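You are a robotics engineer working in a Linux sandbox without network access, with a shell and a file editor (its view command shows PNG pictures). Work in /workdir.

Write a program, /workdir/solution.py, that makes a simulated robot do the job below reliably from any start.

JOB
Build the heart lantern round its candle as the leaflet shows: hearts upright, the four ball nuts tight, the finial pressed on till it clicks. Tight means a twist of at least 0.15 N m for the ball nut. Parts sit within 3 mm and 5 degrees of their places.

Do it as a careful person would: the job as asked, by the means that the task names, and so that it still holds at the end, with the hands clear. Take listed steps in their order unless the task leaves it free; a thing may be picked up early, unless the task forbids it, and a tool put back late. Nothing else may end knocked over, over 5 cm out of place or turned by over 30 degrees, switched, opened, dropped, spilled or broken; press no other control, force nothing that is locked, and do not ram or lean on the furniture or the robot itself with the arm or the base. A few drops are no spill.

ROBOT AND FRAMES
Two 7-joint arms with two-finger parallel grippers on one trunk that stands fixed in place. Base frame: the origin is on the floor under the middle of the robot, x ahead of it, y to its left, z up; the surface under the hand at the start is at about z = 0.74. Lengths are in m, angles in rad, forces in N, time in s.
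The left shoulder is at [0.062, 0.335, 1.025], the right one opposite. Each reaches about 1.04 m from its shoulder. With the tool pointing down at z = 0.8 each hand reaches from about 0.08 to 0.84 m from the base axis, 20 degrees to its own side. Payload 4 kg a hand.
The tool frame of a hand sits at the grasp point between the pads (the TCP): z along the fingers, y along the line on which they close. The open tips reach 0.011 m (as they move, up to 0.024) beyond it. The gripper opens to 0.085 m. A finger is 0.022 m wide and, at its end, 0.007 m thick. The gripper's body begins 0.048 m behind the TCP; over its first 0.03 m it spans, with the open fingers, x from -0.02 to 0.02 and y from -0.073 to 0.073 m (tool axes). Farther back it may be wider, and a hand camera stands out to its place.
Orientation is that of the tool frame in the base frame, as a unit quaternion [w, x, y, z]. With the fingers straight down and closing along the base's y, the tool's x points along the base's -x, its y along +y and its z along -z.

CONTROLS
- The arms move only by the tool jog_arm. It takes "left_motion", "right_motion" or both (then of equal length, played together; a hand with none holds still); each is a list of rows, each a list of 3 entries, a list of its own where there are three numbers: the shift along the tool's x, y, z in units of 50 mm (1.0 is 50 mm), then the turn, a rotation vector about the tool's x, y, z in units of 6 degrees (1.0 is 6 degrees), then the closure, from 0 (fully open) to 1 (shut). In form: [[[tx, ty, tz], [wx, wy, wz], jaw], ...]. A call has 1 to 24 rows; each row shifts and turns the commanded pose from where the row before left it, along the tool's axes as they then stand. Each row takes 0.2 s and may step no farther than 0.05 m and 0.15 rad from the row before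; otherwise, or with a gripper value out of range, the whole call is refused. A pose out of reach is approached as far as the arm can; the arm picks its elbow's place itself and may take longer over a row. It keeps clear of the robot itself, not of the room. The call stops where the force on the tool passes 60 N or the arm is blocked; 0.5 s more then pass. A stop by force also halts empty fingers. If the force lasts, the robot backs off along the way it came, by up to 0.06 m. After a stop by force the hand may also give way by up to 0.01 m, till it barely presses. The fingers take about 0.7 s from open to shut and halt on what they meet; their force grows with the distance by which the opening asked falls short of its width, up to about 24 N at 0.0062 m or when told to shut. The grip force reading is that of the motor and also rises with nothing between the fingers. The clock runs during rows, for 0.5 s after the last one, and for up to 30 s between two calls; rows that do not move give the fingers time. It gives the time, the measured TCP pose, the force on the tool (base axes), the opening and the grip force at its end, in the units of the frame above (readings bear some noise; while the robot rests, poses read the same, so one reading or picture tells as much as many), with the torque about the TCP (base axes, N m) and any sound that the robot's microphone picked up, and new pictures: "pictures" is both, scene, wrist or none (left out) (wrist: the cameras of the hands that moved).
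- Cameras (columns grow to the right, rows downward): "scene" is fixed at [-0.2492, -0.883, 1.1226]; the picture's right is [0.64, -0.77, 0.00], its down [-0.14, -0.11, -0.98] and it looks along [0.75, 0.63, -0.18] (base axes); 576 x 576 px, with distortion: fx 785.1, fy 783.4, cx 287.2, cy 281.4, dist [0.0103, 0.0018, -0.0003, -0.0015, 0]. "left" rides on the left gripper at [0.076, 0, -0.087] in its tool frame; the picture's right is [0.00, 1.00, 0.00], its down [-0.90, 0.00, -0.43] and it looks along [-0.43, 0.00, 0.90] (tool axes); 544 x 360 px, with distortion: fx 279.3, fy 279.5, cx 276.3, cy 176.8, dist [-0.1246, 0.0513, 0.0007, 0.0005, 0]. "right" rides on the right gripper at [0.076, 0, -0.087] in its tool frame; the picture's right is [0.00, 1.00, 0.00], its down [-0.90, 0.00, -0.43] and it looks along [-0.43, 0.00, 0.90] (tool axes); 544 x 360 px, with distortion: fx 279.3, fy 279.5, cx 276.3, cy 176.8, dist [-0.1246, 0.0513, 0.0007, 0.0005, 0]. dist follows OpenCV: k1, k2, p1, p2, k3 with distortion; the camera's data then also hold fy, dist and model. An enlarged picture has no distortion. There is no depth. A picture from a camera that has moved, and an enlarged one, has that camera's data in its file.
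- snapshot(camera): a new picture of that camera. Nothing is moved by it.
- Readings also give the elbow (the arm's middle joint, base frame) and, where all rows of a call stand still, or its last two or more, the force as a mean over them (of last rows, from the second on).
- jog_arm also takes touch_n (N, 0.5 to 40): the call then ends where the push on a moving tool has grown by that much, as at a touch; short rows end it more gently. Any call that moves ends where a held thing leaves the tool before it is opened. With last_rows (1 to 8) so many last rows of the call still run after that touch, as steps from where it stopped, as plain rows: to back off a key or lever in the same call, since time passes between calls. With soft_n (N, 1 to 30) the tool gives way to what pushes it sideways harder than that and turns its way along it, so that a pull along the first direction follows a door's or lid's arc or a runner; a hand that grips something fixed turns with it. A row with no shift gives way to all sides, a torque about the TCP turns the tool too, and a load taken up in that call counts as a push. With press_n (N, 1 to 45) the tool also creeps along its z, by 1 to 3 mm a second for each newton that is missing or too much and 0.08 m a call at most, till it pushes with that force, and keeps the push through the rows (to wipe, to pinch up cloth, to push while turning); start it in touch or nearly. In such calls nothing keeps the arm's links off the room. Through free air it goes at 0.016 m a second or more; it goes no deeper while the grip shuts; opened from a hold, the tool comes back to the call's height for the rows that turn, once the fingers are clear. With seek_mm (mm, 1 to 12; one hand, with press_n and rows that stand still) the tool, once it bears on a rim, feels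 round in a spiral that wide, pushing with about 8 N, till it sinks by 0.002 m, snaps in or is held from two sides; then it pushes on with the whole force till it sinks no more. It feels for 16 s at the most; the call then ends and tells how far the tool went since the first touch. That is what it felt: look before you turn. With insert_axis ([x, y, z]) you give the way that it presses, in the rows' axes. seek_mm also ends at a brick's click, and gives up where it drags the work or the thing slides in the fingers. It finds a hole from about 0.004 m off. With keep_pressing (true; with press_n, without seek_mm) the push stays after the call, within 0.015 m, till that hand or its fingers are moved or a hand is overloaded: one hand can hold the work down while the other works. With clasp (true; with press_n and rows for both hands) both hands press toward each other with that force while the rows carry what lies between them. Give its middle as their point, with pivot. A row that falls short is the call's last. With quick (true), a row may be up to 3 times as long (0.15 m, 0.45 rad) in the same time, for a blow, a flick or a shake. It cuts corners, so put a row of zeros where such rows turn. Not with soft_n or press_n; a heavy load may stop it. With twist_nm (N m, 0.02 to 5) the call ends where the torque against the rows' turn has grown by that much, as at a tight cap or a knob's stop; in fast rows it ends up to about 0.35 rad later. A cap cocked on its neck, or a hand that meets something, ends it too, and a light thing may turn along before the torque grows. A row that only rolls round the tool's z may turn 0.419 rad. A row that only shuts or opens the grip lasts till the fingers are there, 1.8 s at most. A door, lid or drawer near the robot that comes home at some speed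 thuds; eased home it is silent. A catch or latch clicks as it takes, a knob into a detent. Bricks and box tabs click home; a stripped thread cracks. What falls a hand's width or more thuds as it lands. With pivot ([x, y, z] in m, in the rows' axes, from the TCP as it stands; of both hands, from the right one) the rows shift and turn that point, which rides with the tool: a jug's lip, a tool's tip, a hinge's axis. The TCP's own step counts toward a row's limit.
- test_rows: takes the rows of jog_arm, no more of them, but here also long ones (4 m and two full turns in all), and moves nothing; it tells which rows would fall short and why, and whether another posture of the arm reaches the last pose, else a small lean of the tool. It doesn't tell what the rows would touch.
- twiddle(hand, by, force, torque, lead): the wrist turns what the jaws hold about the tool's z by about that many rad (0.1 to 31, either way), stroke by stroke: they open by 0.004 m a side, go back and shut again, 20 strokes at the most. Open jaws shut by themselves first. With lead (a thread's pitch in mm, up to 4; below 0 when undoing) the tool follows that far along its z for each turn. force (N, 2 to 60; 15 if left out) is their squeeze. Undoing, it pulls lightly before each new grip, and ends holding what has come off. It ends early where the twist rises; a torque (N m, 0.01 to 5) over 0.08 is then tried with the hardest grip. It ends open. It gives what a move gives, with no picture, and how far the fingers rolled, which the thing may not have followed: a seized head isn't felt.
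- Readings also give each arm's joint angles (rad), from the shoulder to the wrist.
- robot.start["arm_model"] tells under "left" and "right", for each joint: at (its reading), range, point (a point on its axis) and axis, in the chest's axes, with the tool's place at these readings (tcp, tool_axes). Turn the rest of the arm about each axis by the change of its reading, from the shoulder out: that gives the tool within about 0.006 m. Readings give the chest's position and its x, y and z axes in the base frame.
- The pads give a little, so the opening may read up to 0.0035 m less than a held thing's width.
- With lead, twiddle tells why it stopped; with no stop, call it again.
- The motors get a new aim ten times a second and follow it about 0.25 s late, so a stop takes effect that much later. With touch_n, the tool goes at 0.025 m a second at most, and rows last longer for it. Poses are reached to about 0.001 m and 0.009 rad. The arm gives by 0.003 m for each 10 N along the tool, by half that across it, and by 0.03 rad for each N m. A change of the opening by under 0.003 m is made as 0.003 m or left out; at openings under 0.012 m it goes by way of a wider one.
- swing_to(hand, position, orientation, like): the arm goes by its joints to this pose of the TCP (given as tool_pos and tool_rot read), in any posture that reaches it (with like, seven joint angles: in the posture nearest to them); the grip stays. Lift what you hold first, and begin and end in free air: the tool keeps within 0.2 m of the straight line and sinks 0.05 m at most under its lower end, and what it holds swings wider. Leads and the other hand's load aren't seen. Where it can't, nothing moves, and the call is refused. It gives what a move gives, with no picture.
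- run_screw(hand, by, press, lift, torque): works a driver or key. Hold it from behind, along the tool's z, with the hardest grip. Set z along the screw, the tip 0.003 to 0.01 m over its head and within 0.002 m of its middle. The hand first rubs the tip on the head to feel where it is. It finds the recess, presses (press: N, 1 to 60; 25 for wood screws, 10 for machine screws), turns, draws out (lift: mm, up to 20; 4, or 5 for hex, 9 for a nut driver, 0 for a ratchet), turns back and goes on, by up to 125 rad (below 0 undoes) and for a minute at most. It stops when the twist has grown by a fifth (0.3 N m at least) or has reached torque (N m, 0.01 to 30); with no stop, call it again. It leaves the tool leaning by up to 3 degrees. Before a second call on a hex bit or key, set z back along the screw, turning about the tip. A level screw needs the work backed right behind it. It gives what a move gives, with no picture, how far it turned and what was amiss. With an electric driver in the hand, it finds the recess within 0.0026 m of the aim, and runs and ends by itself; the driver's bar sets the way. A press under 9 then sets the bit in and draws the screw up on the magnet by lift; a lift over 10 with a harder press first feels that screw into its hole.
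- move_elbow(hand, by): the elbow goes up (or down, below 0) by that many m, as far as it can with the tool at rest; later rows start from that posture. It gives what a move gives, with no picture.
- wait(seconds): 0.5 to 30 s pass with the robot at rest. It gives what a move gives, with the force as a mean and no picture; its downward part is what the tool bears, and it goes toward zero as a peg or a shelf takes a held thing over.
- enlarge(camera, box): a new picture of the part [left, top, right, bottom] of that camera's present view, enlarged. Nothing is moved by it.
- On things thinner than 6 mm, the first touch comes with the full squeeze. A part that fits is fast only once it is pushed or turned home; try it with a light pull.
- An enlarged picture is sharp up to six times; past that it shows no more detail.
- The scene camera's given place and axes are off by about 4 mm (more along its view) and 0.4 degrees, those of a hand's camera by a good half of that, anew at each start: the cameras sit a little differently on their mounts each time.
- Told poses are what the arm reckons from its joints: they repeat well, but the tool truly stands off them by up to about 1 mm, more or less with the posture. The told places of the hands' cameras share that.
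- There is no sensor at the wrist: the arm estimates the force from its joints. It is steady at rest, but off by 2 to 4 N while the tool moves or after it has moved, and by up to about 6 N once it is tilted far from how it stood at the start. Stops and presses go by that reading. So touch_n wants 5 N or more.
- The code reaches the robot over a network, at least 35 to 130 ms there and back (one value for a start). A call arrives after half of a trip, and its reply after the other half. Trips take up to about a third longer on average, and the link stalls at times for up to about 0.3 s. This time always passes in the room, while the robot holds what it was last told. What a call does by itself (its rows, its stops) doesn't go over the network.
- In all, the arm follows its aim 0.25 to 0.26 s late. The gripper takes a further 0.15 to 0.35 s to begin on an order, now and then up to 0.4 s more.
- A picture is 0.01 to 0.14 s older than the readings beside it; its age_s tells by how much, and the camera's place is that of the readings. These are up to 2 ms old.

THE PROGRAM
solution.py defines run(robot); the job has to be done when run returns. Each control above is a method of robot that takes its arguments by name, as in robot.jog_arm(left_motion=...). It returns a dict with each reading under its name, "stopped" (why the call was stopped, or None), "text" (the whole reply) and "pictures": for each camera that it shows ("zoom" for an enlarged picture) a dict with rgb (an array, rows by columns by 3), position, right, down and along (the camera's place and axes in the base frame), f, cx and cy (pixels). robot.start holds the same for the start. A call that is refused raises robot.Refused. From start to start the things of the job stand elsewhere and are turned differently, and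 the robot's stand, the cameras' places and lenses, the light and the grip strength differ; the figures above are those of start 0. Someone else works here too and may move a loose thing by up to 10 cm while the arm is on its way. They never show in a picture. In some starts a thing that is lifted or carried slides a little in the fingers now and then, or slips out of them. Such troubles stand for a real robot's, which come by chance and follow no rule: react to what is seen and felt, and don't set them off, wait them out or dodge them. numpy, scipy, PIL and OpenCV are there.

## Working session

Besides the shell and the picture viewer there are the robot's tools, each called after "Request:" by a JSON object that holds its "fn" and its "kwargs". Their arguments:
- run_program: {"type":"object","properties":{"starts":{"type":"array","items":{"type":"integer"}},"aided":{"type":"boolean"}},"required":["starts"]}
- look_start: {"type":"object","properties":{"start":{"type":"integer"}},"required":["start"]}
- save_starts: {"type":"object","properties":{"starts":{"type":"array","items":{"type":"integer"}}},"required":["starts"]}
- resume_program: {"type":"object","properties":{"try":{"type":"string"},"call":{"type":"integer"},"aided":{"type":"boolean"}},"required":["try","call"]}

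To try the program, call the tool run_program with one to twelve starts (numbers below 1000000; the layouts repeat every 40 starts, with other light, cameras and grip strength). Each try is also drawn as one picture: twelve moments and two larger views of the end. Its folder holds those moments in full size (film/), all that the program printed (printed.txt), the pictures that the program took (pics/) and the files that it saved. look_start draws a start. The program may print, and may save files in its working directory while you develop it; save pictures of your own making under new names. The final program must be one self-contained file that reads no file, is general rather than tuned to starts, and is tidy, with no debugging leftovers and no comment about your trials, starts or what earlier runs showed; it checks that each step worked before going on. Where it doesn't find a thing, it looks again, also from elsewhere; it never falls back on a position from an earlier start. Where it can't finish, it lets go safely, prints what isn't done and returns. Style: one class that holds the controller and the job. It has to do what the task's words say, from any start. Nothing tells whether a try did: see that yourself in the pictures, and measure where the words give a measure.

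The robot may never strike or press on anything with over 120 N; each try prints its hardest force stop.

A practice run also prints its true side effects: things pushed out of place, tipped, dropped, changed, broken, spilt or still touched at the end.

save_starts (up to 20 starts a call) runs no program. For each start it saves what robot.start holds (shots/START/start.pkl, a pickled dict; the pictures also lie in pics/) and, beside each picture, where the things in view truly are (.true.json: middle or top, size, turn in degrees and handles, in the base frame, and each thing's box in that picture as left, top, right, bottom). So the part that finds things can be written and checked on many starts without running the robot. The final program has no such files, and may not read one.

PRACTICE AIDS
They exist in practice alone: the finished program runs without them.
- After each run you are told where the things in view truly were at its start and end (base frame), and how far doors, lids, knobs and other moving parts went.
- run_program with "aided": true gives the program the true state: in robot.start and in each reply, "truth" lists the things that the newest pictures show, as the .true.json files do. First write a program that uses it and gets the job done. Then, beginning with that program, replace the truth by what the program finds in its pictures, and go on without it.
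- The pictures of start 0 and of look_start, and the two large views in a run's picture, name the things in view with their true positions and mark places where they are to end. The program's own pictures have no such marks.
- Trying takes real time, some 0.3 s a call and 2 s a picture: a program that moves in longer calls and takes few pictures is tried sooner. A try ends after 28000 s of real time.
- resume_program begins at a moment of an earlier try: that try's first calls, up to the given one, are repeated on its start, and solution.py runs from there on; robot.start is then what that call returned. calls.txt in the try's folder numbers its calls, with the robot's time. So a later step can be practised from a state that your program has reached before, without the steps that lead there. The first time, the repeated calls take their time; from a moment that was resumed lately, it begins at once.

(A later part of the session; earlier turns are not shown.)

```bash
cd /workdir && wc -l src/*.py && cat src/10_head.py src/20_kit.py
```

```text
   232 src/10_head.py
   185 src/20_kit.py
   279 src/30_motion.py
   246 src/40_vision.py
   277 src/50_find.py
   213 src/60_handle.py
   215 src/70_job.py
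   143 src/75_panel.py
   185 src/80_top.py
    76 src/90_run.py
  2051 total
"""Builds the heart lantern round its candle, step by step as the leaflet shows."""

from itertools import product
from types import SimpleNamespace

import cv2
import numpy as np
from scipy.ndimage import distance_transform_edt, grey_erosion, map_coordinates
from scipy.optimize import differential_evolution, least_squares
from scipy.spatial.transform import Rotation

MM = 0.001
DEG = np.pi / 180
UP = np.array([0.0, 0.0, 1.0])
TABLE = 0.74
HANDS = ("left", "right")
OTHER = {"left": "right", "right": "left"}
ALL_ROUND = np.arange(24) * np.pi / 12
QUARTERS = np.arange(4) * np.pi / 2


# ---------------------------------------------------------------- geometry

def turn(vector):
    return cv2.Rodrigues(np.array(vector, float))[0]


def turn_of(matrix):
    return Rotation.from_matrix(matrix[:3, :3]).as_rotvec()


def frame(place=(0, 0, 0), rotation=None, yaw=0.0):
    pose = np.eye(4)
    pose[:3, :3] = turn(yaw * UP) if rotation is None else rotation
    pose[:3, 3] = place
    return pose


def inverse(pose):
    return frame(-pose[:3, :3].T @ pose[:3, 3], pose[:3, :3].T)


def apply(pose, points):
    return np.asarray(points) @ pose[:3, :3].T + pose[:3, 3]


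def raised(pose, height):
    return frame(height * UP) @ pose


def backed(pose, way):
    """A tool pose drawn back along the fingers."""
    return pose @ frame(-way * UP)


def yaw_of(pose):
    return np.arctan2(pose[1, 0], pose[0, 0])


def tilt_of(pose):
    return np.arccos(np.clip(pose[2, 2], -1, 1))


def wrap(angle, period=2 * np.pi):
    return (angle + period / 2) % period - period / 2


def apart(a, b):
    """Level distance between two poses."""
    return np.linalg.norm(a[:2, 3] - b[:2, 3])


def gap(a, b):
    """The distance and the angle between two poses."""
    return np.linalg.norm(a[:3, 3] - b[:3, 3]), np.linalg.norm(turn_of(inverse(a) @ b))


def blend(a, b, part):
    """The pose that lies part of the way from a to b."""
    change = inverse(a) @ b
    return a @ frame(part * change[:3, 3], turn(part * turn_of(change)))


def align(a, b):
    """The smallest rotation that turns direction a into direction b."""
    axis = np.cross(a, b)
    size = np.linalg.norm(axis)
    return turn(axis / max(size, 1e-12) * np.arctan2(size, np.dot(a, b)))


def downward(place, yaw=0.0, pitch=0.0):
    """A tool pose with the fingers down; a positive pitch lowers the camera's side."""
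    return frame(place, turn(yaw * UP) @ turn([0, np.pi - pitch, 0]))


def disc(radius, z=0.0, x=0.0, y=0.0, count=48):
    angle = np.arange(count) * 2 * np.pi / count
    return np.column_stack([x + radius * np.cos(angle), y + radius * np.sin(angle),
                            np.full(count, z)]) * MM


def drum(radius, height):
    """A cylinder with chamfered rims."""
    return np.vstack([disc(radius - 1), disc(radius, 1), disc(radius, height - 1), disc(radius - 1, height)])


def corners(xs, ys, zs):
    return lattice(xs, ys, zs) * MM


def square(half, z=0.0, x=0.0, y=0.0):
    return corners((x - half, x + half), (y - half, y + half), (z,))


def ball(radius, count=500):
    z = (2 * np.arange(count) + 1) / count - 1
    angle, ring = np.arange(count) * np.pi * (3 - 5 ** 0.5), np.sqrt(1 - z * z)
    return np.column_stack([ring * np.cos(angle), ring * np.sin(angle), z]) * radius * MM


def block(xs, ys, zs, rounding=0.0):
    """A solid between these bounds (mm), its upright edges rounded: (middle, half size, rounding)."""
    low, high = np.sort([xs, ys, zs], axis=1).T * MM
    return (low + high) / 2, (high - low) / 2, rounding * MM


def pillar(half, zs, rounded=False):
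    return block((-half, half), (-half, half), zs, half if rounded else 0.0)


def filling(solid, spacing=0.009):
    """Points all over a solid's surface."""
    middle, half, rounding = solid
    points = lattice(*[np.linspace(-h, h, int(2 * h / spacing) + 2) for h in half])
    points = points[(abs(points) > half - 1e-9).any(1)]
    if rounding:
        points[:, :2] *= rounding / np.maximum(np.hypot(*points[:, :2].T), rounding)[:, None]
    return points + middle


def distance(points, pose, solid):
    """Signed distance of points from a solid that stands at pose."""
    middle, half, rounding = solid
    out = abs(apply(inverse(pose), points) - middle) - half
    flat = out[..., :2] + rounding
    side = np.linalg.norm(np.maximum(flat, 0), axis=-1) + np.minimum(flat.max(-1), 0) - rounding
    return (np.hypot(np.maximum(side, 0), np.maximum(out[..., 2], 0))
            + np.minimum(np.maximum(side, out[..., 2]), 0))


def shadowed(eye, points, pose, solid, margin):
    """Which points a solid hides from the eye."""
    middle, half, _ = solid
    start = apply(inverse(pose), eye) - middle
    ray = apply(inverse(pose), points) - middle - start + 1e-12
    a, b = (-half - margin - start) / ray, (half + margin - start) / ray
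    enter, leave = np.minimum(a, b).max(-1), np.maximum(a, b).min(-1)
    return (enter < leave) & (leave > 0) & (enter < 1 - 3 * margin / np.linalg.norm(ray, axis=-1))


def span(reach, step):
    """Steps from -reach to reach."""
    return np.arange(-round(reach / step), round(reach / step) + 1) * step


def lattice(*axes):
    """All points with their coordinates from these ranges."""
    return np.stack(np.meshgrid(*axes, indexing="ij"), -1).reshape(-1, len(axes))


def steepest(layers):
    """The gradient, as a complex number, of whichever layer changes the most at each place."""
    slopes = np.array([np.gradient(layer, axis=0) + 1j * np.gradient(layer, axis=1) for layer in layers])
    return np.take_along_axis(slopes, abs(slopes).argmax(0)[None], 0)[0]


def trace(clouds, flats, spacing):
    """Points and short tangents along the joint outline of convex clouds; flats are their images."""
    rings = [cv2.convexHull(np.float32(flat), returnPoints=False)[:, 0] for flat in flats]
    rings = [np.r_[ring, ring[0]] for ring in rings]
    points, tangents = [], []
    for cloud, flat, ring in zip(clouds, flats, rings):
        run = np.r_[0, np.cumsum(np.linalg.norm(np.diff(flat[ring], axis=0), axis=1))]
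        count = int(np.clip(run[-1] / spacing, 12, 600))
        along = (np.arange(count) + 0.5) / count * run[-1]
        here, ahead, behind = (
            np.column_stack([np.interp((along + offset) % run[-1], run, values)
                             for values in np.hstack([cloud, flat])[ring].T]) for offset in (0, 0.3, -0.3))
        free = np.ones(count, bool)
        for other, hull in zip(flats, rings):
            if other is not flat:
                side, way = np.diff(other[hull], axis=0), here[:, None, 3:] - other[hull[:-1]]
                free &= (side[:, 0] * way[..., 1] < side[:, 1] * way[..., 0]).any(1)
        points.append(here[free, :3])
        tangents.append((ahead - behind)[free, :3])
    return np.vstack(points), np.vstack(tangents)


# ---------------------------------------------------------------- the gripper

OPENING = 0.0853
CAMERA = frame([0.0757, 0, -0.0866], turn([0, -25.5 * DEG, 0]) @ turn(90 * DEG * UP))


def tip_reach(width):
    """How far the fingertips reach beyond the TCP at this opening."""
    return np.sqrt(0.0575 ** 2 - (width / 2 - 0.0057) ** 2) - 0.033


def hand_solids(width):
    """The fingers, palm, cameras and wrist, in the tool frame."""
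    pad, tip = width / 2 / MM, tip_reach(width) / MM
    knuckle = 64 + 10 * width / OPENING
    solids = [block((-21, 21), (-43, 43), (-103, -48)), pillar(39, (-220, -103), True),
              block((-56, -32), (-18, 18), (-121, -82)), block((30, 100), (-14, 14), (-125, -86)),
              block((30, 82), (-47, 47), (-173, -148)), pillar(47, (-350, -220), True)]
    for side in (-1, 1):
        for half, inner, outer, zs in ((11, pad, pad + 7.5, (tip - 38, tip)),
                                       (11, pad + 7, pad + 14, (tip - 38, tip - 6)),
                                       (20, max(pad - 4, 1), pad + 14, (tip - 68, tip - 38)),
                                       (14, pad, min(pad + 36, knuckle), (tip - 62, tip - 38)),
                                       (14, 35, knuckle, (-98, tip - 62))):
            solids.append(block((-half, half), (side * inner, side * outer), zs))
    return solids


def pinch(height, width, yaw, pitch):
    """The tool pose, from a round thing's middle, that takes it there with the fingertips clear of the ground."""
    room, slope = height - 1.5 * MM, abs(np.sin(pitch))
    inset = min(0.011, 0.4 * room / max(slope, 0.01))
    depth = min((room - inset * slope) / np.cos(pitch), 0.0055)
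    return downward([0, 0, 0], yaw, pitch) @ frame([np.sign(pitch) * (inset - 0.011), 0, depth - tip_reach(width)])

# ---------------------------------------------------------------- the kit (mm)
# A part's origin is the middle of its foot; a nut's is the middle of its ball, and the
# finial's lies between its lobes. A post's grooves face its +x and +y, a panel's front its -y.

CORNERS = [(-55, -55), (55, -55), (55, 55), (-55, 55)]
PANELS = ("red panel", "pink panel")
PANEL = [block((-50.5, 50.5), (-2, 2), (0, 128))]
SOLIDS = {
    "leaflet": [block((-3, 40), (-215, 215), (0, 303))],
    "post rack": [block((-140, 140), (-115, 115), (0, 15))],
    "panel rack": [block((-150, 150), (-125, 125), (0, 30))],
    "base": [pillar(72, (0, 18))],
    "cup": [pillar(27, (0, 29), True)],
    "candle": [pillar(20, (0, 70), True), pillar(5, (70, 89), True)],
    "post": [pillar(5, (0, 12)), pillar(9, (12, 141)), pillar(3, (141, 156), True)],
    "red panel": PANEL,
    "pink panel": PANEL,
    "roof": [pillar(72, (0, 8)), pillar(34, (8, 14)), pillar(20, (14, 34))],
    "nut": [pillar(12, (-9, 12), True)],
    "finial": [block((-18, 18), (-7, 7), (-20, 8)), pillar(8, (-30, -20), True),
               pillar(3, (-39, -30), True)],
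}

# Outlines to be found in pictures: (clouds of points whose convex hulls make up the shape, colour,
# +1 where the inside has more of that colour, -1 where it has less, 0 where either may be).
LOBE = np.vstack([ball(1) * [8.7, 7, 11.6] @ turn([0, -25.5 * DEG, 0]) + [0.0082, 0, -0.0033], -0.0244 * UP])
FINIAL = [LOBE, LOBE * [-1, 1, 1], np.vstack([disc(8, -30), disc(8, -27), disc(4, -24)]),
          np.vstack([disc(4, -24), disc(4, -14)])]
LEAN = turn([0, 31 * DEG, 0])
POST_TOP = [corners(xs, ys, (141,)) for xs, ys in (((-9, 9), (-9, -2.6)), ((-9, -2.6), (-8.9, 9)),
                                                   ((-3, 4), (-3, 4)), ((2.6, 9), (2.6, 9)))]
PANEL_OUTLINE = ([([corners((-50.5, 50.5), (-2, 2), (6, 128))], "red", 1)]
                 + [([corners((x,), (-2, 2), (6, 128))], "red", 0) for x in (-50.5, 50.5)])
PANEL_ENDS = {side: [([corners((side * 50.5, side * 20), (-2, 2), (6, 128))], "red", 1),
                     ([corners((side * 50.5,), (-1.2, 1.2), (6,))], "red", 0),
                     ([corners((side * 50.5,), (-1.2, 1.2), (128,))], "any", 0)] for side in (-1, 1)}
OUTLINES = {
    "table": [([corners((0, 40), (-300, 300), (0,))], "white", 1)],
    "leaflet": [([corners((0, 60), (-210, 210), (0,)) @ LEAN], "white", 1)],
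    "post rack": [([corners((-140, 140), (-115, 115), (15,))], "warm", 1)],
    "panel rack": [([corners((-150, 150), (-125, 125), (30,))], "warm", 1)],
    "base": [([square(72, 18)], "white", 1), ([disc(27.6, 18)], "white", -1)]
    + [([square(5.3, 18, x, y)], "white", -1) for x, y in CORNERS],
    "roof": [([square(72, 8)], "white", 1), ([corners((-72, 72), (-72, 72), (0, 8))], "any", 0),
             ([disc(3.2, 34)], "white", -1)] + [([disc(3.6, 8, x, y)], "white", -1) for x, y in CORNERS],
    "cup": [([disc(26, 29)], "any", 0), ([disc(22, 29)], "any", 0), ([drum(27, 29)], "any", 0)],
    "candle": [([disc(19, 70)], "any", 0), ([drum(20, 70)], "any", 0)],
    "post": [(POST_TOP, "any", 0), ([corners((-9, 9), (-9, 9), (12, 141))], "any", 0)],
    "red panel": PANEL_OUTLINE,
    "pink panel": PANEL_OUTLINE,
    "stud": [([np.vstack([disc(3), disc(3, 5.5), disc(2, 7)])], "warm", 1)],
    "nut": [([ball(11.7)], "red", 1)],
    "finial": [(FINIAL, "red", 1)],
}

# Things that may fall over: how high their middle then lies and how far it is from their foot,
# the slopes (degrees) at which to look for them, and their outlines.
LYING = {"cup": (27, 14.5), "candle": (20, 35), "post": (9, 76.5), "red panel": (2, 64), "pink panel": (2, 64)}
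SLOPES = {"cup": (0, -30, -60, -85), "candle": (0, -14, 14, -35, 35, 60), "post": (0, -14, 14, -35, 35, 60, 79)}
FALLEN = {
    "cup": [([drum(27, 29)], "any", 0)],
    "post": [([corners((-9, 9), (-9, 9), (12, 141)), corners((-5, 5), (-5, 5), (0, 13)),
               np.vstack([disc(3, 140), disc(3, 156)])], "any", 0)],
    "candle": [([drum(20, 70), np.vstack([disc(2, 69), disc(4.5, 77), disc(1, 89)])], "any", 0)],
    **dict.fromkeys(PANELS, [([corners((-50.5, 50.5), (-2, 2), (0, 128))], "red", 1)]),
}

# Points near a panel's rim at which the fingertips may take it, and how wide they come.
RIM = [(x, z) for x in np.linspace(-32, 32, 5) for z in np.linspace(18, 110, 6) if abs(x) == 32 or abs(z - 64) == 46]
RIM_OPENING = 0.034

# Ways to pinch the lying finial, across its lobes, from end to end and across its collar: where, how wide, which way.
FINIAL_WAYS = ((0, 0.035, np.pi / 2), (-0.0156, 0.047, 0), (-0.0285, 0.016, np.pi / 2))

NUT_HOLDS = [pinch(0.009, 0.024, yaw, 0) for yaw in ALL_ROUND]

# Points inside the hearts of the panels.
HEART = np.array([(x, 0, z) for x, z in ((-11, 6), (-7, 8), (-12, 1), (-6, 3), (-6, -4), (0, 0), (0, -5), (0, -10),
                                         (6, -4), (6, 3), (12, 1), (7, 8), (11, 6))]) * MM
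HEARTS = {"red panel": 2 * HEART + 0.073 * UP,
          "pink panel": np.vstack([HEART + np.array([x, 0, z]) * MM for x, z in ((-17, 99), (17, 70), (-17, 41))])}

# How things rest on a level surface, the yaws (degrees) to try, and the least match that counts.
STANCES = {"leaflet": frame(rotation=LEAN), "nut": frame([0, 0, 0.009]),
           "finial": frame([0, 0, 0.007], turn([92.3 * DEG, 0, 0]))}
YAWS = {"leaflet": range(-24, 25, 2), "post rack": range(-30, 31, 2), "panel rack": range(-30, 31, 2),
        "base": range(-45, 45, 3), "roof": range(-45, 45, 3), "finial": range(0, 360, 10)}
MATCH = {"table": 0.15, "leaflet": 0.2, "post rack": 0.45, "panel rack": 0.45, "cup": 0.4}
UPRIGHT_YAWS = {"cup": (0,), "candle": (0,), "post": range(0, 90, 10), **dict.fromkeys(PANELS, range(0, 180, 3))}
PLAY = {"cup": (3, 3, 0, 0, 0, 0), "candle": (3, 3, 0, 0, 0, 0), "nut": (3, 3, 0, 0, 0, 0),
        "finial": (3, 3, 0, 0, 0, 6), "post": (3, 3, 0, 0, 0, 2), "red panel": (2, 2, 0, 0, 0, 1),
        "pink panel": (2, 2, 0, 0, 0, 1)}
GIRTHS = {"base": 46.7, "cup": 54, "candle": 40, "post": 18, "red panel": 4, "pink panel": 4, "roof": 39, "nut": 24,
          "finial": (35.2, 14, 46.7)}
# How far a thing may swing (degrees), shift and sink in the fingers.
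SLIDES = {"nut": (0, 3, 6), "red panel": (13, 1.2, 38), "pink panel": (13, 1.2, 38)}
COLOURS = {"white": [(0, 0.3, 0.7)], "warm": [(1, 0, -1)], "red": [(1, -1.6, 0.6)], "any": np.eye(3)}


def tipped(tilt):
    """The pose of a nut that lies on its side, its hole toward +x."""
    return frame([0, 0, 0.0113], turn([0, -tilt, 0]))


def middle_of(kind, pose):
    """The frame halfway along the body of a thing that may fall over."""
    return pose @ frame(LYING[kind][1] * MM * UP)


def end_for_end(kind, pose):
    return middle_of(kind, pose) @ np.diag([-1, 1, -1, 1]) @ inverse(middle_of(kind, frame()))


def lying(kind, slope=0.0):
    """The pose of a fallen thing with its middle over the origin and its top toward -y."""
    height, middle = np.array(LYING[kind]) * MM
    height = height * np.cos(slope) + 0.95 * middle * abs(np.sin(slope))
    return frame(height * UP, turn([np.pi / 2 - slope, 0, 0])) @ frame(-middle * UP)


def across(kind, shift, yaw, lean):
    """A hold across a cup, candle or post that lies, so far from its middle toward its top."""
    radius, middle = np.array(LYING[kind]) * MM
    return frame((middle + shift) * UP, turn([-np.pi / 2, 0, 0])) @ pinch(radius, 2 * radius, yaw, lean)


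def rim_hold(x, z, swing, flip, lean=0.0):
    """A hold on a panel with the fingertips at a point (mm) of its face, the hand swung from the top
    toward +x and leant out of the panel's plane."""
    return (frame([x * MM, 0, z * MM], turn([0, swing, 0])) @ frame(0.012 * UP, turn([lean, 0, 0]))
            @ downward((tip_reach(0.004) - 0.012) * UP, flip))


def fallen(kind, pose):
    return kind in FALLEN and tilt_of(pose) > 5 * DEG


def outlines_of(kind, pose):
    return (FALLEN if fallen(kind, pose) else OUTLINES)[kind]


def play_of(kind, pose):
    """How far (mm, degrees) a resting thing may be from where it seems to be."""
    return np.array(PLAY[kind] if kind in PLAY and not fallen(kind, pose) else (3, 3, 0, 0, 0, 2))


def skin(kind):
    """Points all over a thing."""
    return np.vstack([filling(solid) for solid in SOLIDS[kind]])


def girth(kind, hold):
    """How wide a thing is between the fingers; hold is the tool's pose in its frame."""
    if kind == "finial" and apply(hold, 0.02 * UP)[2] < -0.021:
        return 0.016
    return np.broadcast_to(GIRTHS[kind], 3)[abs(hold[:3, 1]).argmax()] * MM


def opening(kind, hold):
    """How wide the fingers have to be on their way to a hold."""
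    aside = abs(hold[1, 3]) if kind in PANELS else 0
    return girth(kind, hold) + max(0.011 if kind == "finial" else 0.017, 2 * aside + 0.007)


def settled(kind, hold):
    """The hold as it is once a thing with flat faces has come to lie between the pads."""
    if kind not in ("post", "red panel", "pink panel"):
        return hold
    grip = inverse(hold)
    normal = grip[:3, abs(grip[1, :3]).argmax()]
    grip = frame(rotation=align(normal, [0, np.sign(normal[1]), 0])) @ grip
    return inverse(frame([0, -grip[1, 3], 0]) @ grip)


class Trouble(Exception):
    """A step didn't work out."""


class Slip(Trouble):
    """A thing came out of the fingers."""


class Stuck(Trouble):
    """A step didn't work out, and another try wouldn't help."""
```

```bash
cd /workdir && cat src/30_motion.py src/40_vision.py
```

```text
class LanternBuilder:
    """The controller and the job."""

    def __init__(self, robot):
        self.robot = robot
        self.reading = dict(robot.start)
        self.bias = {hand: np.zeros(3) for hand in HANDS}
        self.aim = {hand: self.tool(hand) for hand in HANDS}
        self.jaw = {hand: 0.0 for hand in HANDS}
        self.mount = {hand: np.eye(4) for hand in HANDS}
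        self.seen = dict(self.aim)
        self.held = {hand: None for hand in HANDS}
        self.things = []
        self.fixtures = []
        self.shunned = []
        self.wall = np.inf
        self.done = []
        self.sounds = ""
        self.chest = frame(self.reading["chest position"], np.array(self.reading["chest axes"]).T)
        model = self.reading["arm_model"]
        self.shoulder = {hand: apply(self.chest, model[hand]["point"][1]) for hand in HANDS}
        chain = np.array(model["left"]["point"][1::2] + [model["left"]["tcp"]])
        self.links = np.linalg.norm(np.diff(chain, axis=0), axis=1)

    # ------------------------------------------------------------ readings

    def call(self, control, **arguments):
        reply = getattr(self.robot, control)(**arguments)
        self.reading.update(reply)
        self.sounds += reply.get("heard") or ""
        return reply

    def tool(self, hand):
        w, x, y, z = self.reading[hand + "_tool_rot"]
        return frame(self.reading[hand + "_tool_pos"] + self.bias[hand], Rotation.from_quat([x, y, z, w]).as_matrix())

    def width(self, hand):
        return self.reading[hand + "_grip_width"]

    def force(self, hand):
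        return np.array(self.reading[hand + "_contact_force"])

    # ------------------------------------------------------------ reach and room

    def stretch(self, hand, pose):
        """From the shoulder to the wrist."""
        return apply(pose, -self.links[2] * UP) - self.shoulder[hand]

    def posture(self, hand, pose):
        """The joint angles that reach a pose with the elbow up."""
        upper, fore = self.links[:2]
        way = self.stretch(hand, pose)
        length = np.clip(np.linalg.norm(way), upper - fore + MM, upper + fore - MM)
        heading = np.arctan2(way[1], way[0])
        bend = np.arccos((length ** 2 - upper ** 2 - fore ** 2) / (2 * upper * fore))
        lift = (np.arctan2(np.hypot(*way[:2]), way[2])
                - np.arccos((upper ** 2 + length ** 2 - fore ** 2) / (2 * upper * length)))
        wrist = (turn(heading * UP) @ turn([0, lift + bend, 0])).T @ pose[:3, :3]
        side = 1 if hand == "left" else -1
        return np.array([-side * heading, lift, 0, bend, side * np.arctan2(wrist[1, 2], wrist[0, 2]),
                         tilt_of(wrist), side * np.arctan2(-wrist[2, 1], wrist[2, 0])])

    def kinematics(self, hand, joints):
        """The tool pose, the elbow and the Jacobian at these joint angles."""
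        model, pose, points, axes = self.reading["arm_model"][hand], self.chest, [], []
        for point, axis, change in zip(np.array(model["point"]), np.array(model["axis"]), joints - model["at"]):
            points.append(apply(pose, point))
            axes.append(pose[:3, :3] @ axis)
            pose = pose @ frame(point, turn(change * axis)) @ frame(-point)
        pose = pose @ frame(model["tcp"], np.array(model["tool_axes"]).T)
        return pose, points[3], np.vstack([np.cross(axes, pose[:3, 3] - points).T, np.transpose(axes)])

    def elbow_room(self, joints, path):
        """How near the left elbow comes to the wall, as the arm follows a path with the least motion of its joints."""
        least = np.inf
        for goal in np.repeat(path, 4, axis=0):
            pose, elbow, jacobian = self.kinematics("left", joints)
            miss = np.r_[(goal - pose)[:3, 3], turn_of(goal @ inverse(pose))]
            step = jacobian.T @ np.linalg.solve(jacobian @ jacobian.T + 4e-4 * np.eye(6), miss)
            joints, least = joints + step / max(1, 6 * abs(step).max()), min(least, self.wall - elbow[1])
        return least

    def slack(self, hand, pose):
        """How much farther the wrist could reach."""
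        return self.links[:2].sum() - 0.011 - np.linalg.norm(self.stretch(hand, pose))

    def reaches(self, hand, pose):
        wrist = backed(pose, self.links[2])
        if self.slack(hand, pose) < 0 or wrist[0, 3] < 0.15 or apart(wrist, frame(self.shoulder[OTHER[hand]])) < 0.17:
            return False
        joints = abs(self.posture(hand, pose))
        return joints[3] < 2.3 and joints[4] < 2.0 and 0.3 < joints[5] < 1.9 and joints[6] < 2.65

    def strain(self, hand, pose):
        """How awkward a pose is for the wrist: rolled far, nearly straight, bent far, or near the wall or the trunk."""
        sway, bend, roll = abs(self.posture(hand, pose)[4:])
        least = min(bend, self.posture(hand, raised(pose, 0.08))[5] + 0.1)
        x, y, _ = backed(pose, self.links[2])[:3, 3]
        near = max(6 * (y - self.wall + 0.16), 3 * (0.25 - x))
        return 0.02 * roll + 0.5 * np.maximum([roll - 2.3, 0.55 - least, bend - 1.7, sway - 1.6, near], 0).sum()

    def leaned(self, hand, pose):
        """The pose with the wrist leant toward the shoulder, or set more upright, as far as the arm demands."""
        for _ in range(60):
            sway, bend = abs(self.posture(hand, pose)[4:6])
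            if self.slack(hand, pose) < 0:
                axis = np.cross(pose[:3, 2], pose[:3, 3] - self.shoulder[hand])
            elif (sway > 2.05 or not 0.28 < bend < 1.95) and tilt_of(pose) < 150 * DEG:
                axis = np.cross(pose[:3, 2], -UP)
            else:
                break
            pose = frame(pose[:3, 3], turn(axis / np.linalg.norm(axis) * DEG) @ pose[:3, :3])
        return pose

    def obstacles(self, without=()):
        """(pose, solid) of all that stands about."""
        skipped = [*without, *self.held.values()]
        return self.fixtures + [(thing.pose, solid) for thing in self.things
                                if not thing.lost and not any(thing is other for other in skipped)
                                for solid in SOLIDS[thing.kind]]

    def body(self, width, thing=None):
        """Points on the hand and on what it holds, also once that has slid down, in the tool frame."""
        points = [filling(solid) for solid in hand_solids(width)]
        if thing:
            points += [apply(raised(thing.grip, slide), skin(thing.kind)) for slide in (0, 0.02)]
        return np.vstack(points)

    def clearance(self, poses, body, without=(), enough=0.03):
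        """The least distance between a body at these poses and the things about."""
        points = np.vstack([apply(pose, body) for pose in poses])
        least = enough
        for pose, solid in self.obstacles(without):
            middle, size = apply(pose, solid[0]), abs(pose[:3, :3]) @ solid[1] + enough
            near = points[points[:, 2] < middle[2] + size[2]]
            near = near[(abs(near - middle) < size).all(1)]
            if len(near):
                least = min(least, distance(near, pose, solid).min())
        return least

    # ------------------------------------------------------------ moving

    def between(self, hand, start, goal, step):
        """Poses from start to goal; the wrist rolls the way that its joint allows."""
        def split(pose):
            lean = align(-UP, pose[:3, 2])
            return np.r_[pose[:3, 3], turn_of(lean), yaw_of(lean.T @ pose[:3, :3])]

        first, change = split(start), split(goal) - split(start)
        short = wrap(change[6])
        for roll in (short, short - np.copysign(2 * np.pi, short)):
            change[6] = roll
            count = int(max(np.linalg.norm(change[:3]) / step,
                            (np.linalg.norm(change[3:6]) + abs(roll)) / min(0.13, 6 * step))) + 1
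            path = [frame(p[:3], turn(p[3:6]) @ turn(p[6] * UP) @ np.diag([1, -1, -1]))
                    for p in first + np.outer(np.arange(1, count + 1) / count, change)]
            wrist = [self.reading[hand + "_joint angles"][6]]
            wrist += [self.posture(hand, pose)[6] for pose in path]
            if abs(short) < 0.1 or abs(np.unwrap(wrist)[-1]) < np.pi:
                break
        return path

    def follow(self, hand, path, rest=0, **options):
        """Runs through the poses; gives the last reply."""
        rows, first = [], self.aim[hand]
        last = first
        for pose in list(path) + [path[-1]] * rest:
            change = inverse(last) @ pose
            shift, spin = change[:3, 3], turn_of(change)
            parts = int(max(np.linalg.norm(shift) / 0.0495, np.linalg.norm(spin) / 0.148)) + 1
            rows += [[(turn(-spin * k / parts) @ shift / parts / 0.05).tolist(),
                      (spin / parts / (6 * DEG)).tolist(), self.jaw[hand]] for k in range(parts)]
            last = pose
        for row in range(0, len(rows), 24):
            reply = self.call("jog_arm", **{hand + "_motion": rows[row:row + 24]}, **options)
            if reply["stopped"]:
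                break
        if reply["stopped"]:
            way = last[:3, 3] - first[:3, 3]
            last = blend(first, last, (self.tool(hand) - first)[:3, 3] @ way / max(way @ way, 1e-9))
        self.aim[hand] = self.tool(hand) if "press_n" in options else last
        self.aim.update({side: self.tool(side) for side in HANDS if not self.arrived(side, self.aim[side])})
        self.check_hold(hand, reply)
        return reply

    def arrived(self, hand, pose):
        shift, spin = gap(pose, self.tool(hand))
        return shift < 0.008 and spin < 3 * DEG

    def check_hold(self, hand, reply):
        """Notices when the held thing has slipped from the fingers."""
        thing = self.held[hand]
        gone = self.width(hand) < MM or "left the tool" in (reply["stopped"] or "")
        if thing and gone and self.jaw[hand] == 1 and not thing.built:
            thing.pose, thing.lost, self.held[hand] = self.aim[hand] @ thing.grip, True, None
            raise Slip(f"the {thing.kind} slipped from the fingers")

    def move(self, hand, goal, step=0.03, rest=0, **options):
        return self.follow(hand, self.between(hand, self.aim[hand], goal, step), rest, **options)

    def route(self, hand, start, goal, body):
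        """Poses from over the start to over the goal, off the wall and at the lowest height that clears everything."""
        for height in np.arange(max(start[2, 3], goal[2, 3]), 1.2, 0.02):
            over = [raised(pose, height - pose[2, 3]) for pose in (start, goal)]
            across = [self.leaned(hand, pose) for pose in over[:1] + self.between(hand, *over, 0.04)]
            across = [frame([0, min(0, self.wall - 0.02 - apply(pose, body)[:, 1].max()), 0]) @ pose for pose in across]
            low = apart(start, goal) > 0.04 and min(apply(pose, body)[:, 2].min() for pose in across) < TABLE + 0.115
            if not low and self.clearance(across, body) > 0.016:
                return over, across[1:]
        raise Trouble(f"there is no free way for the {hand} hand")

    def swing(self, hand, like):
        """Takes the arm to the posture nearest to these joint angles, with the tool at its place."""
        aim = self.aim[hand]
        self.check_hold(hand, self.call(
            "swing_to", hand=hand, position=(aim[:3, 3] - self.bias[hand]).tolist(), like=like.tolist(),
            orientation=np.roll(Rotation.from_matrix(aim[:3, :3]).as_quat(), 1).tolist()))

    def raise_elbow(self, hand):
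        """Rolling the tool swings the elbow out, toward the wall or the other arm. An arm that is wound
        round is unwound high over the table."""
        aim = self.aim[hand]
        usual = self.posture(hand, aim)
        wound = abs(usual - self.reading[hand + "_joint angles"])[[0, 2, 5]].max() > 1.7
        if wound and abs(usual[6]) < 2.6 and aim[2, 3] > 1.05:
            self.swing(hand, usual)
        aside = np.cross(self.stretch(hand, aim), UP)
        swung = abs((self.reading[hand + "_elbow"] - self.shoulder[hand]) @ aside) > 0.08 * np.linalg.norm(aside)
        if swung and usual[1] > 0.1:
            self.call("move_elbow", hand=hand, by=0.2)

    def tuck_elbow(self, path):
        """Swings the left elbow inward till it will stay clear of the wall along a path."""
        for _ in range(6):
            joints = np.array(self.reading["left_joint angles"])
            if self.elbow_room(joints, path) > 0.095:
                return
            step = 0.35 * np.linalg.svd(self.kinematics("left", joints)[2])[2][-1]
            self.swing("left", min(joints + step, joints - step, key=lambda like: self.kinematics("left", like)[1][1]))

    def travel(self, hand, goal):
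        """Up, across and down to the goal."""
        start, thing = self.aim[hand], self.held[hand]
        over, across = self.route(hand, start, goal, self.body(self.width(hand), thing))
        legs = [self.between(hand, start, over[0], 0.035), across, over[1:] + self.between(hand, over[1], goal, 0.03)]
        for k, leg in enumerate(legs):
            leg = [self.leaned(hand, pose) for pose in leg]
            if abs(leg[-1] - self.aim[hand]).max() < 1e-6:
                continue
            if k and hand == "left":
                self.tuck_elbow(leg)
            if self.follow(hand, leg, rest=1)["stopped"]:
                raise Trouble(f"the {hand} hand was stopped on its way")
            self.raise_elbow(hand)
        if not self.arrived(hand, self.leaned(hand, goal)):
            raise Trouble(f"the {hand} hand didn't get to its place")

    def approach(self, hand, pose):
        """Goes as near to a pose as the wall and the things under it allow."""
        body = self.body(self.width(hand))
        pose = frame([0, min(0, self.wall - 0.025 - apply(pose, body)[:, 1].max()), 0]) @ pose
        while pose[2, 3] < 1.15 and self.clearance([self.leaned(hand, pose)], body) < 0.018:
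            pose = raised(pose, 0.02)
        self.travel(hand, pose)

    def set_jaw(self, hand, width):
        """Opens or shuts the fingers; gives the opening that they come to."""
        self.jaw[hand] = float(np.clip(1 - width / OPENING, 0, 1))
        self.follow(hand, [self.aim[hand]])
        return self.width(hand)

    def use(self, hand):
        """Takes the other hand out of the way."""
        self.park(OTHER[hand])

    def park(self, hand):
        self.travel(hand, downward([0.45, 1.15 * self.shoulder[hand][1], 1.08], np.pi))


    # ------------------------------------------------------------ pictures

    def view_of(self, hand, picture):
        axes = np.column_stack([picture["right"], picture["down"], picture["along"]])
        told = frame(picture["position"], Rotation.from_matrix(axes).as_matrix())
        return SimpleNamespace(
            hand=hand, rgb=np.asarray(picture["rgb"], np.float32), told=told, eye=told @ self.mount[hand],
            tool=told @ inverse(CAMERA), width=self.width(hand), layers={},
            focus=np.array([picture["f"], picture.get("fy", picture["f"])]),
< truncated lines 290-302 >
...f.call("snapshot", camera=hand)["pictures"][hand]))

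    def look_at(self, hand, points, margin=0.006):
        """A picture of the hand's camera, enlarged round the points."""
        whole = self.view_of(hand, self.robot.start["pictures"][hand])
        eye = self.tool(hand) @ CAMERA @ self.mount[hand]
        size = np.array(whole.rgb.shape[1::-1])
        around = np.vstack([points + margin * way for way in (*np.eye(3), *-np.eye(3))])
        pixels = np.clip(self.project(whole, around, eye), 0, size)
        half = np.clip((np.ptp(pixels, axis=0) / size).max(), 1 / 6, 1) * size / 2
        middle = np.clip((pixels.min(0) + pixels.max(0)) / 2, half, size - half)
        box = [int(round(value)) for value in (*(middle - half), *(middle + half))]
        return self.heed(self.view_of(hand, self.call("enlarge", camera=hand, box=box)["pictures"]["zoom"]))

    @staticmethod
    def project(view, points, eye=None, bent=True):
        """The pixels at which points appear, with or without the lens's distortion."""
        local = apply(inverse(view.eye if eye is None else eye), points)
        x, y = np.moveaxis(np.clip(local[..., :2] / np.maximum(local[..., 2:], MM), -3, 3), -1, 0)
        k1, k2, p1, p2, k3 = view.bend * bent
        r2 = x * x + y * y
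        gain = 1 + r2 * (k1 + r2 * (k2 + r2 * k3))
        return np.stack([x * gain + 2 * p1 * x * y + p2 * (r2 + 2 * x * x),
                         y * gain + 2 * p2 * x * y + p1 * (r2 + 2 * y * y)], -1) * view.focus + view.middle

    @staticmethod
    def layers(view, colour):
        if colour not in view.layers:
            view.layers[colour] = [cv2.GaussianBlur(view.rgb @ np.float32(mix), (0, 0), 0.9)
                                   for mix in COLOURS[colour]]
        return view.layers[colour]

    def visible(self, view, points, covers=()):
        """Which points are in the picture, behind neither the fingers nor the given solids."""
        pixels, size = self.project(view, points), np.array(view.rgb.shape[1::-1])
        seen = ((pixels > 3) & (pixels < size - 4)).all(-1)
        for solid in hand_solids(view.width)[6:] + hand_solids(view.width)[:1]:
            seen[seen] = ~shadowed(view.eye[:3, 3], points[seen], view.tool, solid, 1.5 * MM)
        for pose, solid in covers:
            seen[seen] = ~shadowed(view.eye[:3, 3], points[seen], pose, solid, 0.7 * MM)
        return seen

    # ------------------------------------------------------------ fitting outlines to pictures

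    def contour(self, view, clouds, pose, covers, spacing):
        """The points of an outline that are in view, their pixels, and the outline's direction in the picture."""
        clouds = [apply(pose, cloud) for cloud in clouds]
        points, tangents = trace(clouds, [self.project(view, cloud, bent=False) for cloud in clouds], spacing)
        seen = slice(None) if covers is None else self.visible(view, points, covers)
        pixels = self.project(view, points[seen])
        along = self.project(view, (points + tangents)[seen]) - pixels
        return points[seen], pixels, along / np.maximum(np.linalg.norm(along, axis=1), 1e-9)[:, None]

    def edges(self, view, outlines, pose, reach, covers):
        """Looks across the outlines for edges: rows of point, normal, pixel found, scale, strength."""
        rows = [np.zeros((0, 9))]
        for clouds, colour, sense in outlines:
            points, pixels, along = self.contour(view, clouds, pose, covers, 5)
            if not len(points):
                continue
            normals = along[:, ::-1] * [1, -1]
            scale = apply(inverse(view.eye), points)[:, 2] / view.focus[0]
            extent = np.ceil(max(reach / np.median(scale), 2.5))
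            steps = np.arange(-extent - 1.5, extent + 1.6, 0.5)
            across = pixels[:, None] + steps[:, None] * normals[:, None]
            profile = np.array([
                sum(map_coordinates(layer, (across + k * along[:, None]).T[::-1], order=1, mode="nearest").T
                    for k in (-1.5, 0, 1.5)) / 3 for layer in self.layers(view, colour)])
            slope, steps = profile[..., :-4] - profile[..., 4:], steps[2:-2]
            slope = (slope * sense if sense else abs(slope)).max(0)
            peaks = (slope[:, 1:-1] >= slope[:, :-2]) & (slope[:, 1:-1] > slope[:, 2:])
            liking = peaks * np.sqrt(np.maximum(slope[:, 1:-1], 0)) * np.exp(-(steps[1:-1] / extent) ** 2)
            best, row = liking.argmax(1) + 1, np.arange(len(points))
            low, top, high = (slope[row, best + k] for k in (-1, 0, 1))
            offset = steps[best] + 0.25 * np.clip((low - high) / np.minimum(low - 2 * top + high, -1e-6), -1, 1)
            rows.append(np.column_stack([apply(inverse(pose), points), normals, pixels + offset[:, None] * normals,
                                         scale, top * (liking.max(1) > 0)]))
        return np.vstack(rows)

    def fit(self, views, outlines, pose, play, pivot=None, reach=0.004, covers=(), calibrate=False):
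        """Fits outlines to pictures. play is how far (mm, degrees) the pose may be off along and about
        the pivot's axes. Gives the pose and the share of the outline in view that was found."""
        pivot = frame(pose[:3, 3]) if pivot is None else pivot
        play = np.r_[play, [2.5, 2.5, 2.5, 0.3, 0.3, 0.3] if calibrate else [0] * 6] * np.repeat([MM, DEG] * 2, 3)
        free, relative = play > 0, inverse(pivot) @ pose

        def unpack(values):
            change = np.zeros(12)
            change[free] = values * play[free]
            return pivot @ frame(change[:3], turn(change[3:6])) @ relative, frame(change[6:9], turn(change[9:]))

        def misses(values, found):
            trial, mount = unpack(values)
            return np.concatenate([
                ((self.project(view, apply(trial, rows[:, :3]), view.told @ mount if calibrate else None)
                  - rows[:, 5:7]) * rows[:, 3:5]).sum(1) * rows[:, 7] for view, rows in zip(views, found)])

        def cost(values, found, slop):
            miss = misses(values, found) / slop
            return np.r_[np.sign(miss) * np.sqrt(np.log1p(miss ** 2) * 40 * len(views) / len(miss)), values]

        values = np.zeros(free.sum())
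        for extent in np.geomspace(reach, 0.8 * MM, 5):
            rows = [self.edges(view, outlines, pose, extent, covers) for view in views]
            found = [part[part[:, 8] > 5] for part in rows]
            if sum(map(len, found)) < 8:
                return pose, 0.0
            values = least_squares(cost, values, args=(found, extent / 3), max_nfev=12).x
            pose, mount = unpack(values)
            if calibrate:
                self.mount[views[0].hand] = mount
                for view in views:
                    view.eye = view.told @ mount
        tolerance = np.maximum(0.5 * MM, 0.8 * np.concatenate([part[:, 7] for part in found]))
        return pose, np.sum(abs(misses(values, found)) < tolerance) / sum(map(len, rows))

    def edge_maps(self, view, colour, sense, shrink):
        """For each of 16 directions, where the shrunk picture has an edge that runs that way."""
        slope = steepest([cv2.resize(layer, None, fx=shrink, fy=shrink, interpolation=cv2.INTER_AREA).T
                          for layer in self.layers(view, colour)]).T
        ridge = np.maximum(abs(slope) - 0.8 * cv2.GaussianBlur(abs(slope), (0, 0), 2.5), 0)
        facing = np.sin(np.angle(slope) - np.arange(16)[:, None, None] * np.pi / 8)
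        facing = np.maximum(facing * sense if sense else abs(facing), 0)
        maps = np.float32(ridge ** 2 / (ridge ** 2 + 2.5) * facing ** 8)
        return np.array([np.pad(cv2.dilate(layer, np.ones((3, 3))) + 0.2 * layer, 1) / 1.2 for layer in maps])

    def match(self, views, outlines, poses, shifts, cell, covers=None):
        """How much of the outlines lies within a cell of an edge, in enlarged pictures: for each pose and shift."""
        shifts = np.broadcast_to(np.float32(shifts), (len(poses), *np.shape(shifts)[-2:]))
        scores, weights = np.zeros(shifts.shape[:2]), np.full((len(poses), 1), 1e-9)
        for view in views:
            pixel = np.linalg.norm(view.eye[:3, 3] - poses[0][:3, 3]) / view.focus[0]
            shrink = min(1.5 * pixel / cell, 1)
            lens = np.array([[view.focus[0], 0, view.middle[0] + 0.5], [0, view.focus[1], view.middle[1] + 0.5],
                             [0, 0, 1]]) * [[shrink], [shrink], [1]] @ view.eye[:3, :3].T
            maps = {kind: self.edge_maps(view, *kind, shrink) for kind in {outline[1:] for outline in outlines}}
            for (k, pose), (clouds, *kind) in product(enumerate(poses), outlines):
                points, _, along = self.contour(view, clouds, pose, covers, max(2.5 * cell / pixel, 6))
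                way = np.rint(np.arctan2(along[:, 1], along[:, 0]) * 8 / np.pi).astype(int) % 16
                x, y, z = np.float32(lens @ (points - view.eye[:3, 3]).T)[:, None] + np.float32(
                    lens @ shifts[k].T)[..., None]
                layers = maps[tuple(kind)]
                found = layers[way, np.int32(np.clip(y / z + 1, 0, layers.shape[1] - 1)),
                               np.int32(np.clip(x / z + 1, 0, layers.shape[2] - 1))]
                scores[k] += found.sum(1) / np.sqrt(len(points) + 1)
                weights[k] += len(points) / np.sqrt(len(points) + 1)
        return scores / weights

    def redness(self, view):
        """For each pixel: 1 where it is red, below 0 where it isn't, and 0 on the fingers and on known things."""
        field = np.where(self.layers(view, "red")[0] > 0.12 * view.rgb.sum(-1), 1, -0.5).astype(np.float32)
        known = [(thing.pose, solid) for thing in self.things for solid in SOLIDS[thing.kind]
                 if not (thing.lost or thing.kind.endswith(("rack", "base")))]
        for pose, (middle, half, _) in known + [(view.tool, solid) for solid in hand_solids(view.width)[6:]]:
            points = apply(pose, middle + lattice(*[(-1, 1)] * 3) * (half + 0.003))
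            if apply(inverse(view.eye), points)[:, 2].min() > 0.01:
                cv2.fillConvexPoly(field, cv2.convexHull(np.int32(self.project(view, points, bent=False))), 0)
        return cv2.GaussianBlur(field, (0, 0), 2)

    def fit_red_patch(self, views, place):
        """The pose, if any, near a place at which a panel covers the red that nothing else explains."""
        fields = [self.redness(view) for view in views]
        face = lattice(np.linspace(-47, 47, 10), [0], np.linspace(-61, 61, 12)) * MM

        def loss(values):
            middles, turns = values[:3].T, Rotation.from_rotvec(values[3:].T).as_matrix()
            points = middles[:, None] + face @ turns.transpose(0, 2, 1)
            height = points[..., 2] - self.surface(points)
            total = 3000 * np.maximum(-height, 0).mean(1) + 300 * np.maximum(height.min(1) - 0.006, 0)
            for view, field in zip(views, fields):
                sight = view.eye[:3, 3] - middles
                area = abs((sight * turns[:, :, 1]).sum(1)) / np.linalg.norm(sight, axis=1) ** 3
                total -= area * cv2.remap(field, np.float32(self.project(view, points)), None, cv2.INTER_LINEAR).mean(1)
            return total

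        bounds = [(at - 0.2, at + 0.2) for at in place] + [(TABLE, TABLE + 0.2)] + [(-2.2, 2.2)] * 3
        best = differential_evolution(loss, bounds, strategy="rand1bin", maxiter=250, popsize=25, tol=0.003,
                                      mutation=(0.3, 0.8), recombination=0.9, seed=0, polish=False,
                                      updating="deferred", vectorized=True)
        return [frame(best.x[:3], turn(best.x[3:])) @ frame(-0.064 * UP)] if best.fun < -0.5 else []

    def face_up(self, views, kind, pose):
        """Which way round a panel lies within its outline, by its hearts; None if they aren't seen."""
        poses = [pose @ frame(0.064 * (1 - z) * UP, np.diag([x, x * z, z])) for x in (1, -1) for z in (1, -1)]
        fields = [self.redness(view) for view in views]
        sights = apply(inverse(middle_of(kind, pose)), [view.eye[:3, 3] for view in views])
        facing = (sights[:, 1] / np.linalg.norm(sights, axis=1)) ** 4
        red = [np.average([cv2.remap(field, np.float32(self.project(view, apply(pose, HEARTS[kind])))[None], None,
                                     cv2.INTER_LINEAR).mean() for view, field in zip(views, fields)], weights=facing)
               for pose in poses]
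        return poses[np.argmin(red)] if min(red) < 0.3 else None

    def search(self, views, outlines, stance, yaws, low, high, covers=(), cell=0.002):
        """Tries outlines, posed as in stance and turned by each yaw, all over a level area.
        Gives the places, how well each matches, and the best yaw for each."""
        outlines = [([apply(stance, cloud) for cloud in clouds], *rest) for clouds, *rest in outlines
                    if rest[0] == outlines[0][1]]
        traces = [trace(clouds, [cloud[:, :2] / cell for cloud in clouds], 1) for clouds, _, _ in outlines]
        size = int(max(np.hypot(*points[:, :2].T).max() for points, _ in traces) / cell) + 2
        xs, ys = (np.arange(a - size * cell, b + size * cell, cell) for a, b in zip(low, high))
        grid = np.stack(np.meshgrid(xs, ys, [traces[0][0][:, 2].mean()], indexing="ij"), -1)[:, :, 0]
        _, colour, sense = outlines[0]
        field, weight = 0, 0
        for view in views:
            pixels = np.float32(self.project(view, grid))
            seen = cv2.resize(np.float32(self.visible(view, grid[::3, ::3], covers)), grid.shape[1::-1])
            slope = steepest([cv2.GaussianBlur(cv2.remap(layer, pixels, None, cv2.INTER_LINEAR,
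                                                         borderMode=cv2.BORDER_REPLICATE), (0, 0), 0.9)
                              for layer in self.layers(view, colour)])
            field = field + seen * abs(slope) / (abs(slope) + 4) * np.exp(1j * np.angle(slope) * (1 if sense else 2))
            weight = weight + seen
        field = field / np.maximum(weight, 1)
        scores = []
        for yaw in yaws:
            kernel = np.zeros((2 * size + 1,) * 2, complex)
            for (points, tangents), (_, _, sense) in zip(traces, outlines):
                place = (points[:, 0] + 1j * points[:, 1]) * np.exp(1j * yaw) / cell + size * (1 + 1j)
                inward = np.exp(1j * (np.arctan2(tangents[:, 1], tangents[:, 0]) + yaw + np.pi / 2))
                np.add.at(kernel, (np.rint(place.real).astype(int), np.rint(place.imag).astype(int)),
                          inward * sense if sense else inward ** 2)
            kernel /= sum(len(points) for points, _ in traces)
            scores.append(sum(cv2.matchTemplate(np.float32(part(field)), np.float32(part(kernel)), cv2.TM_CCORR)
                              for part in (np.real, np.imag)))
        return grid[size:-size, size:-size, :2], np.max(scores, 0), np.array(yaws)[np.argmax(scores, 0)]
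```

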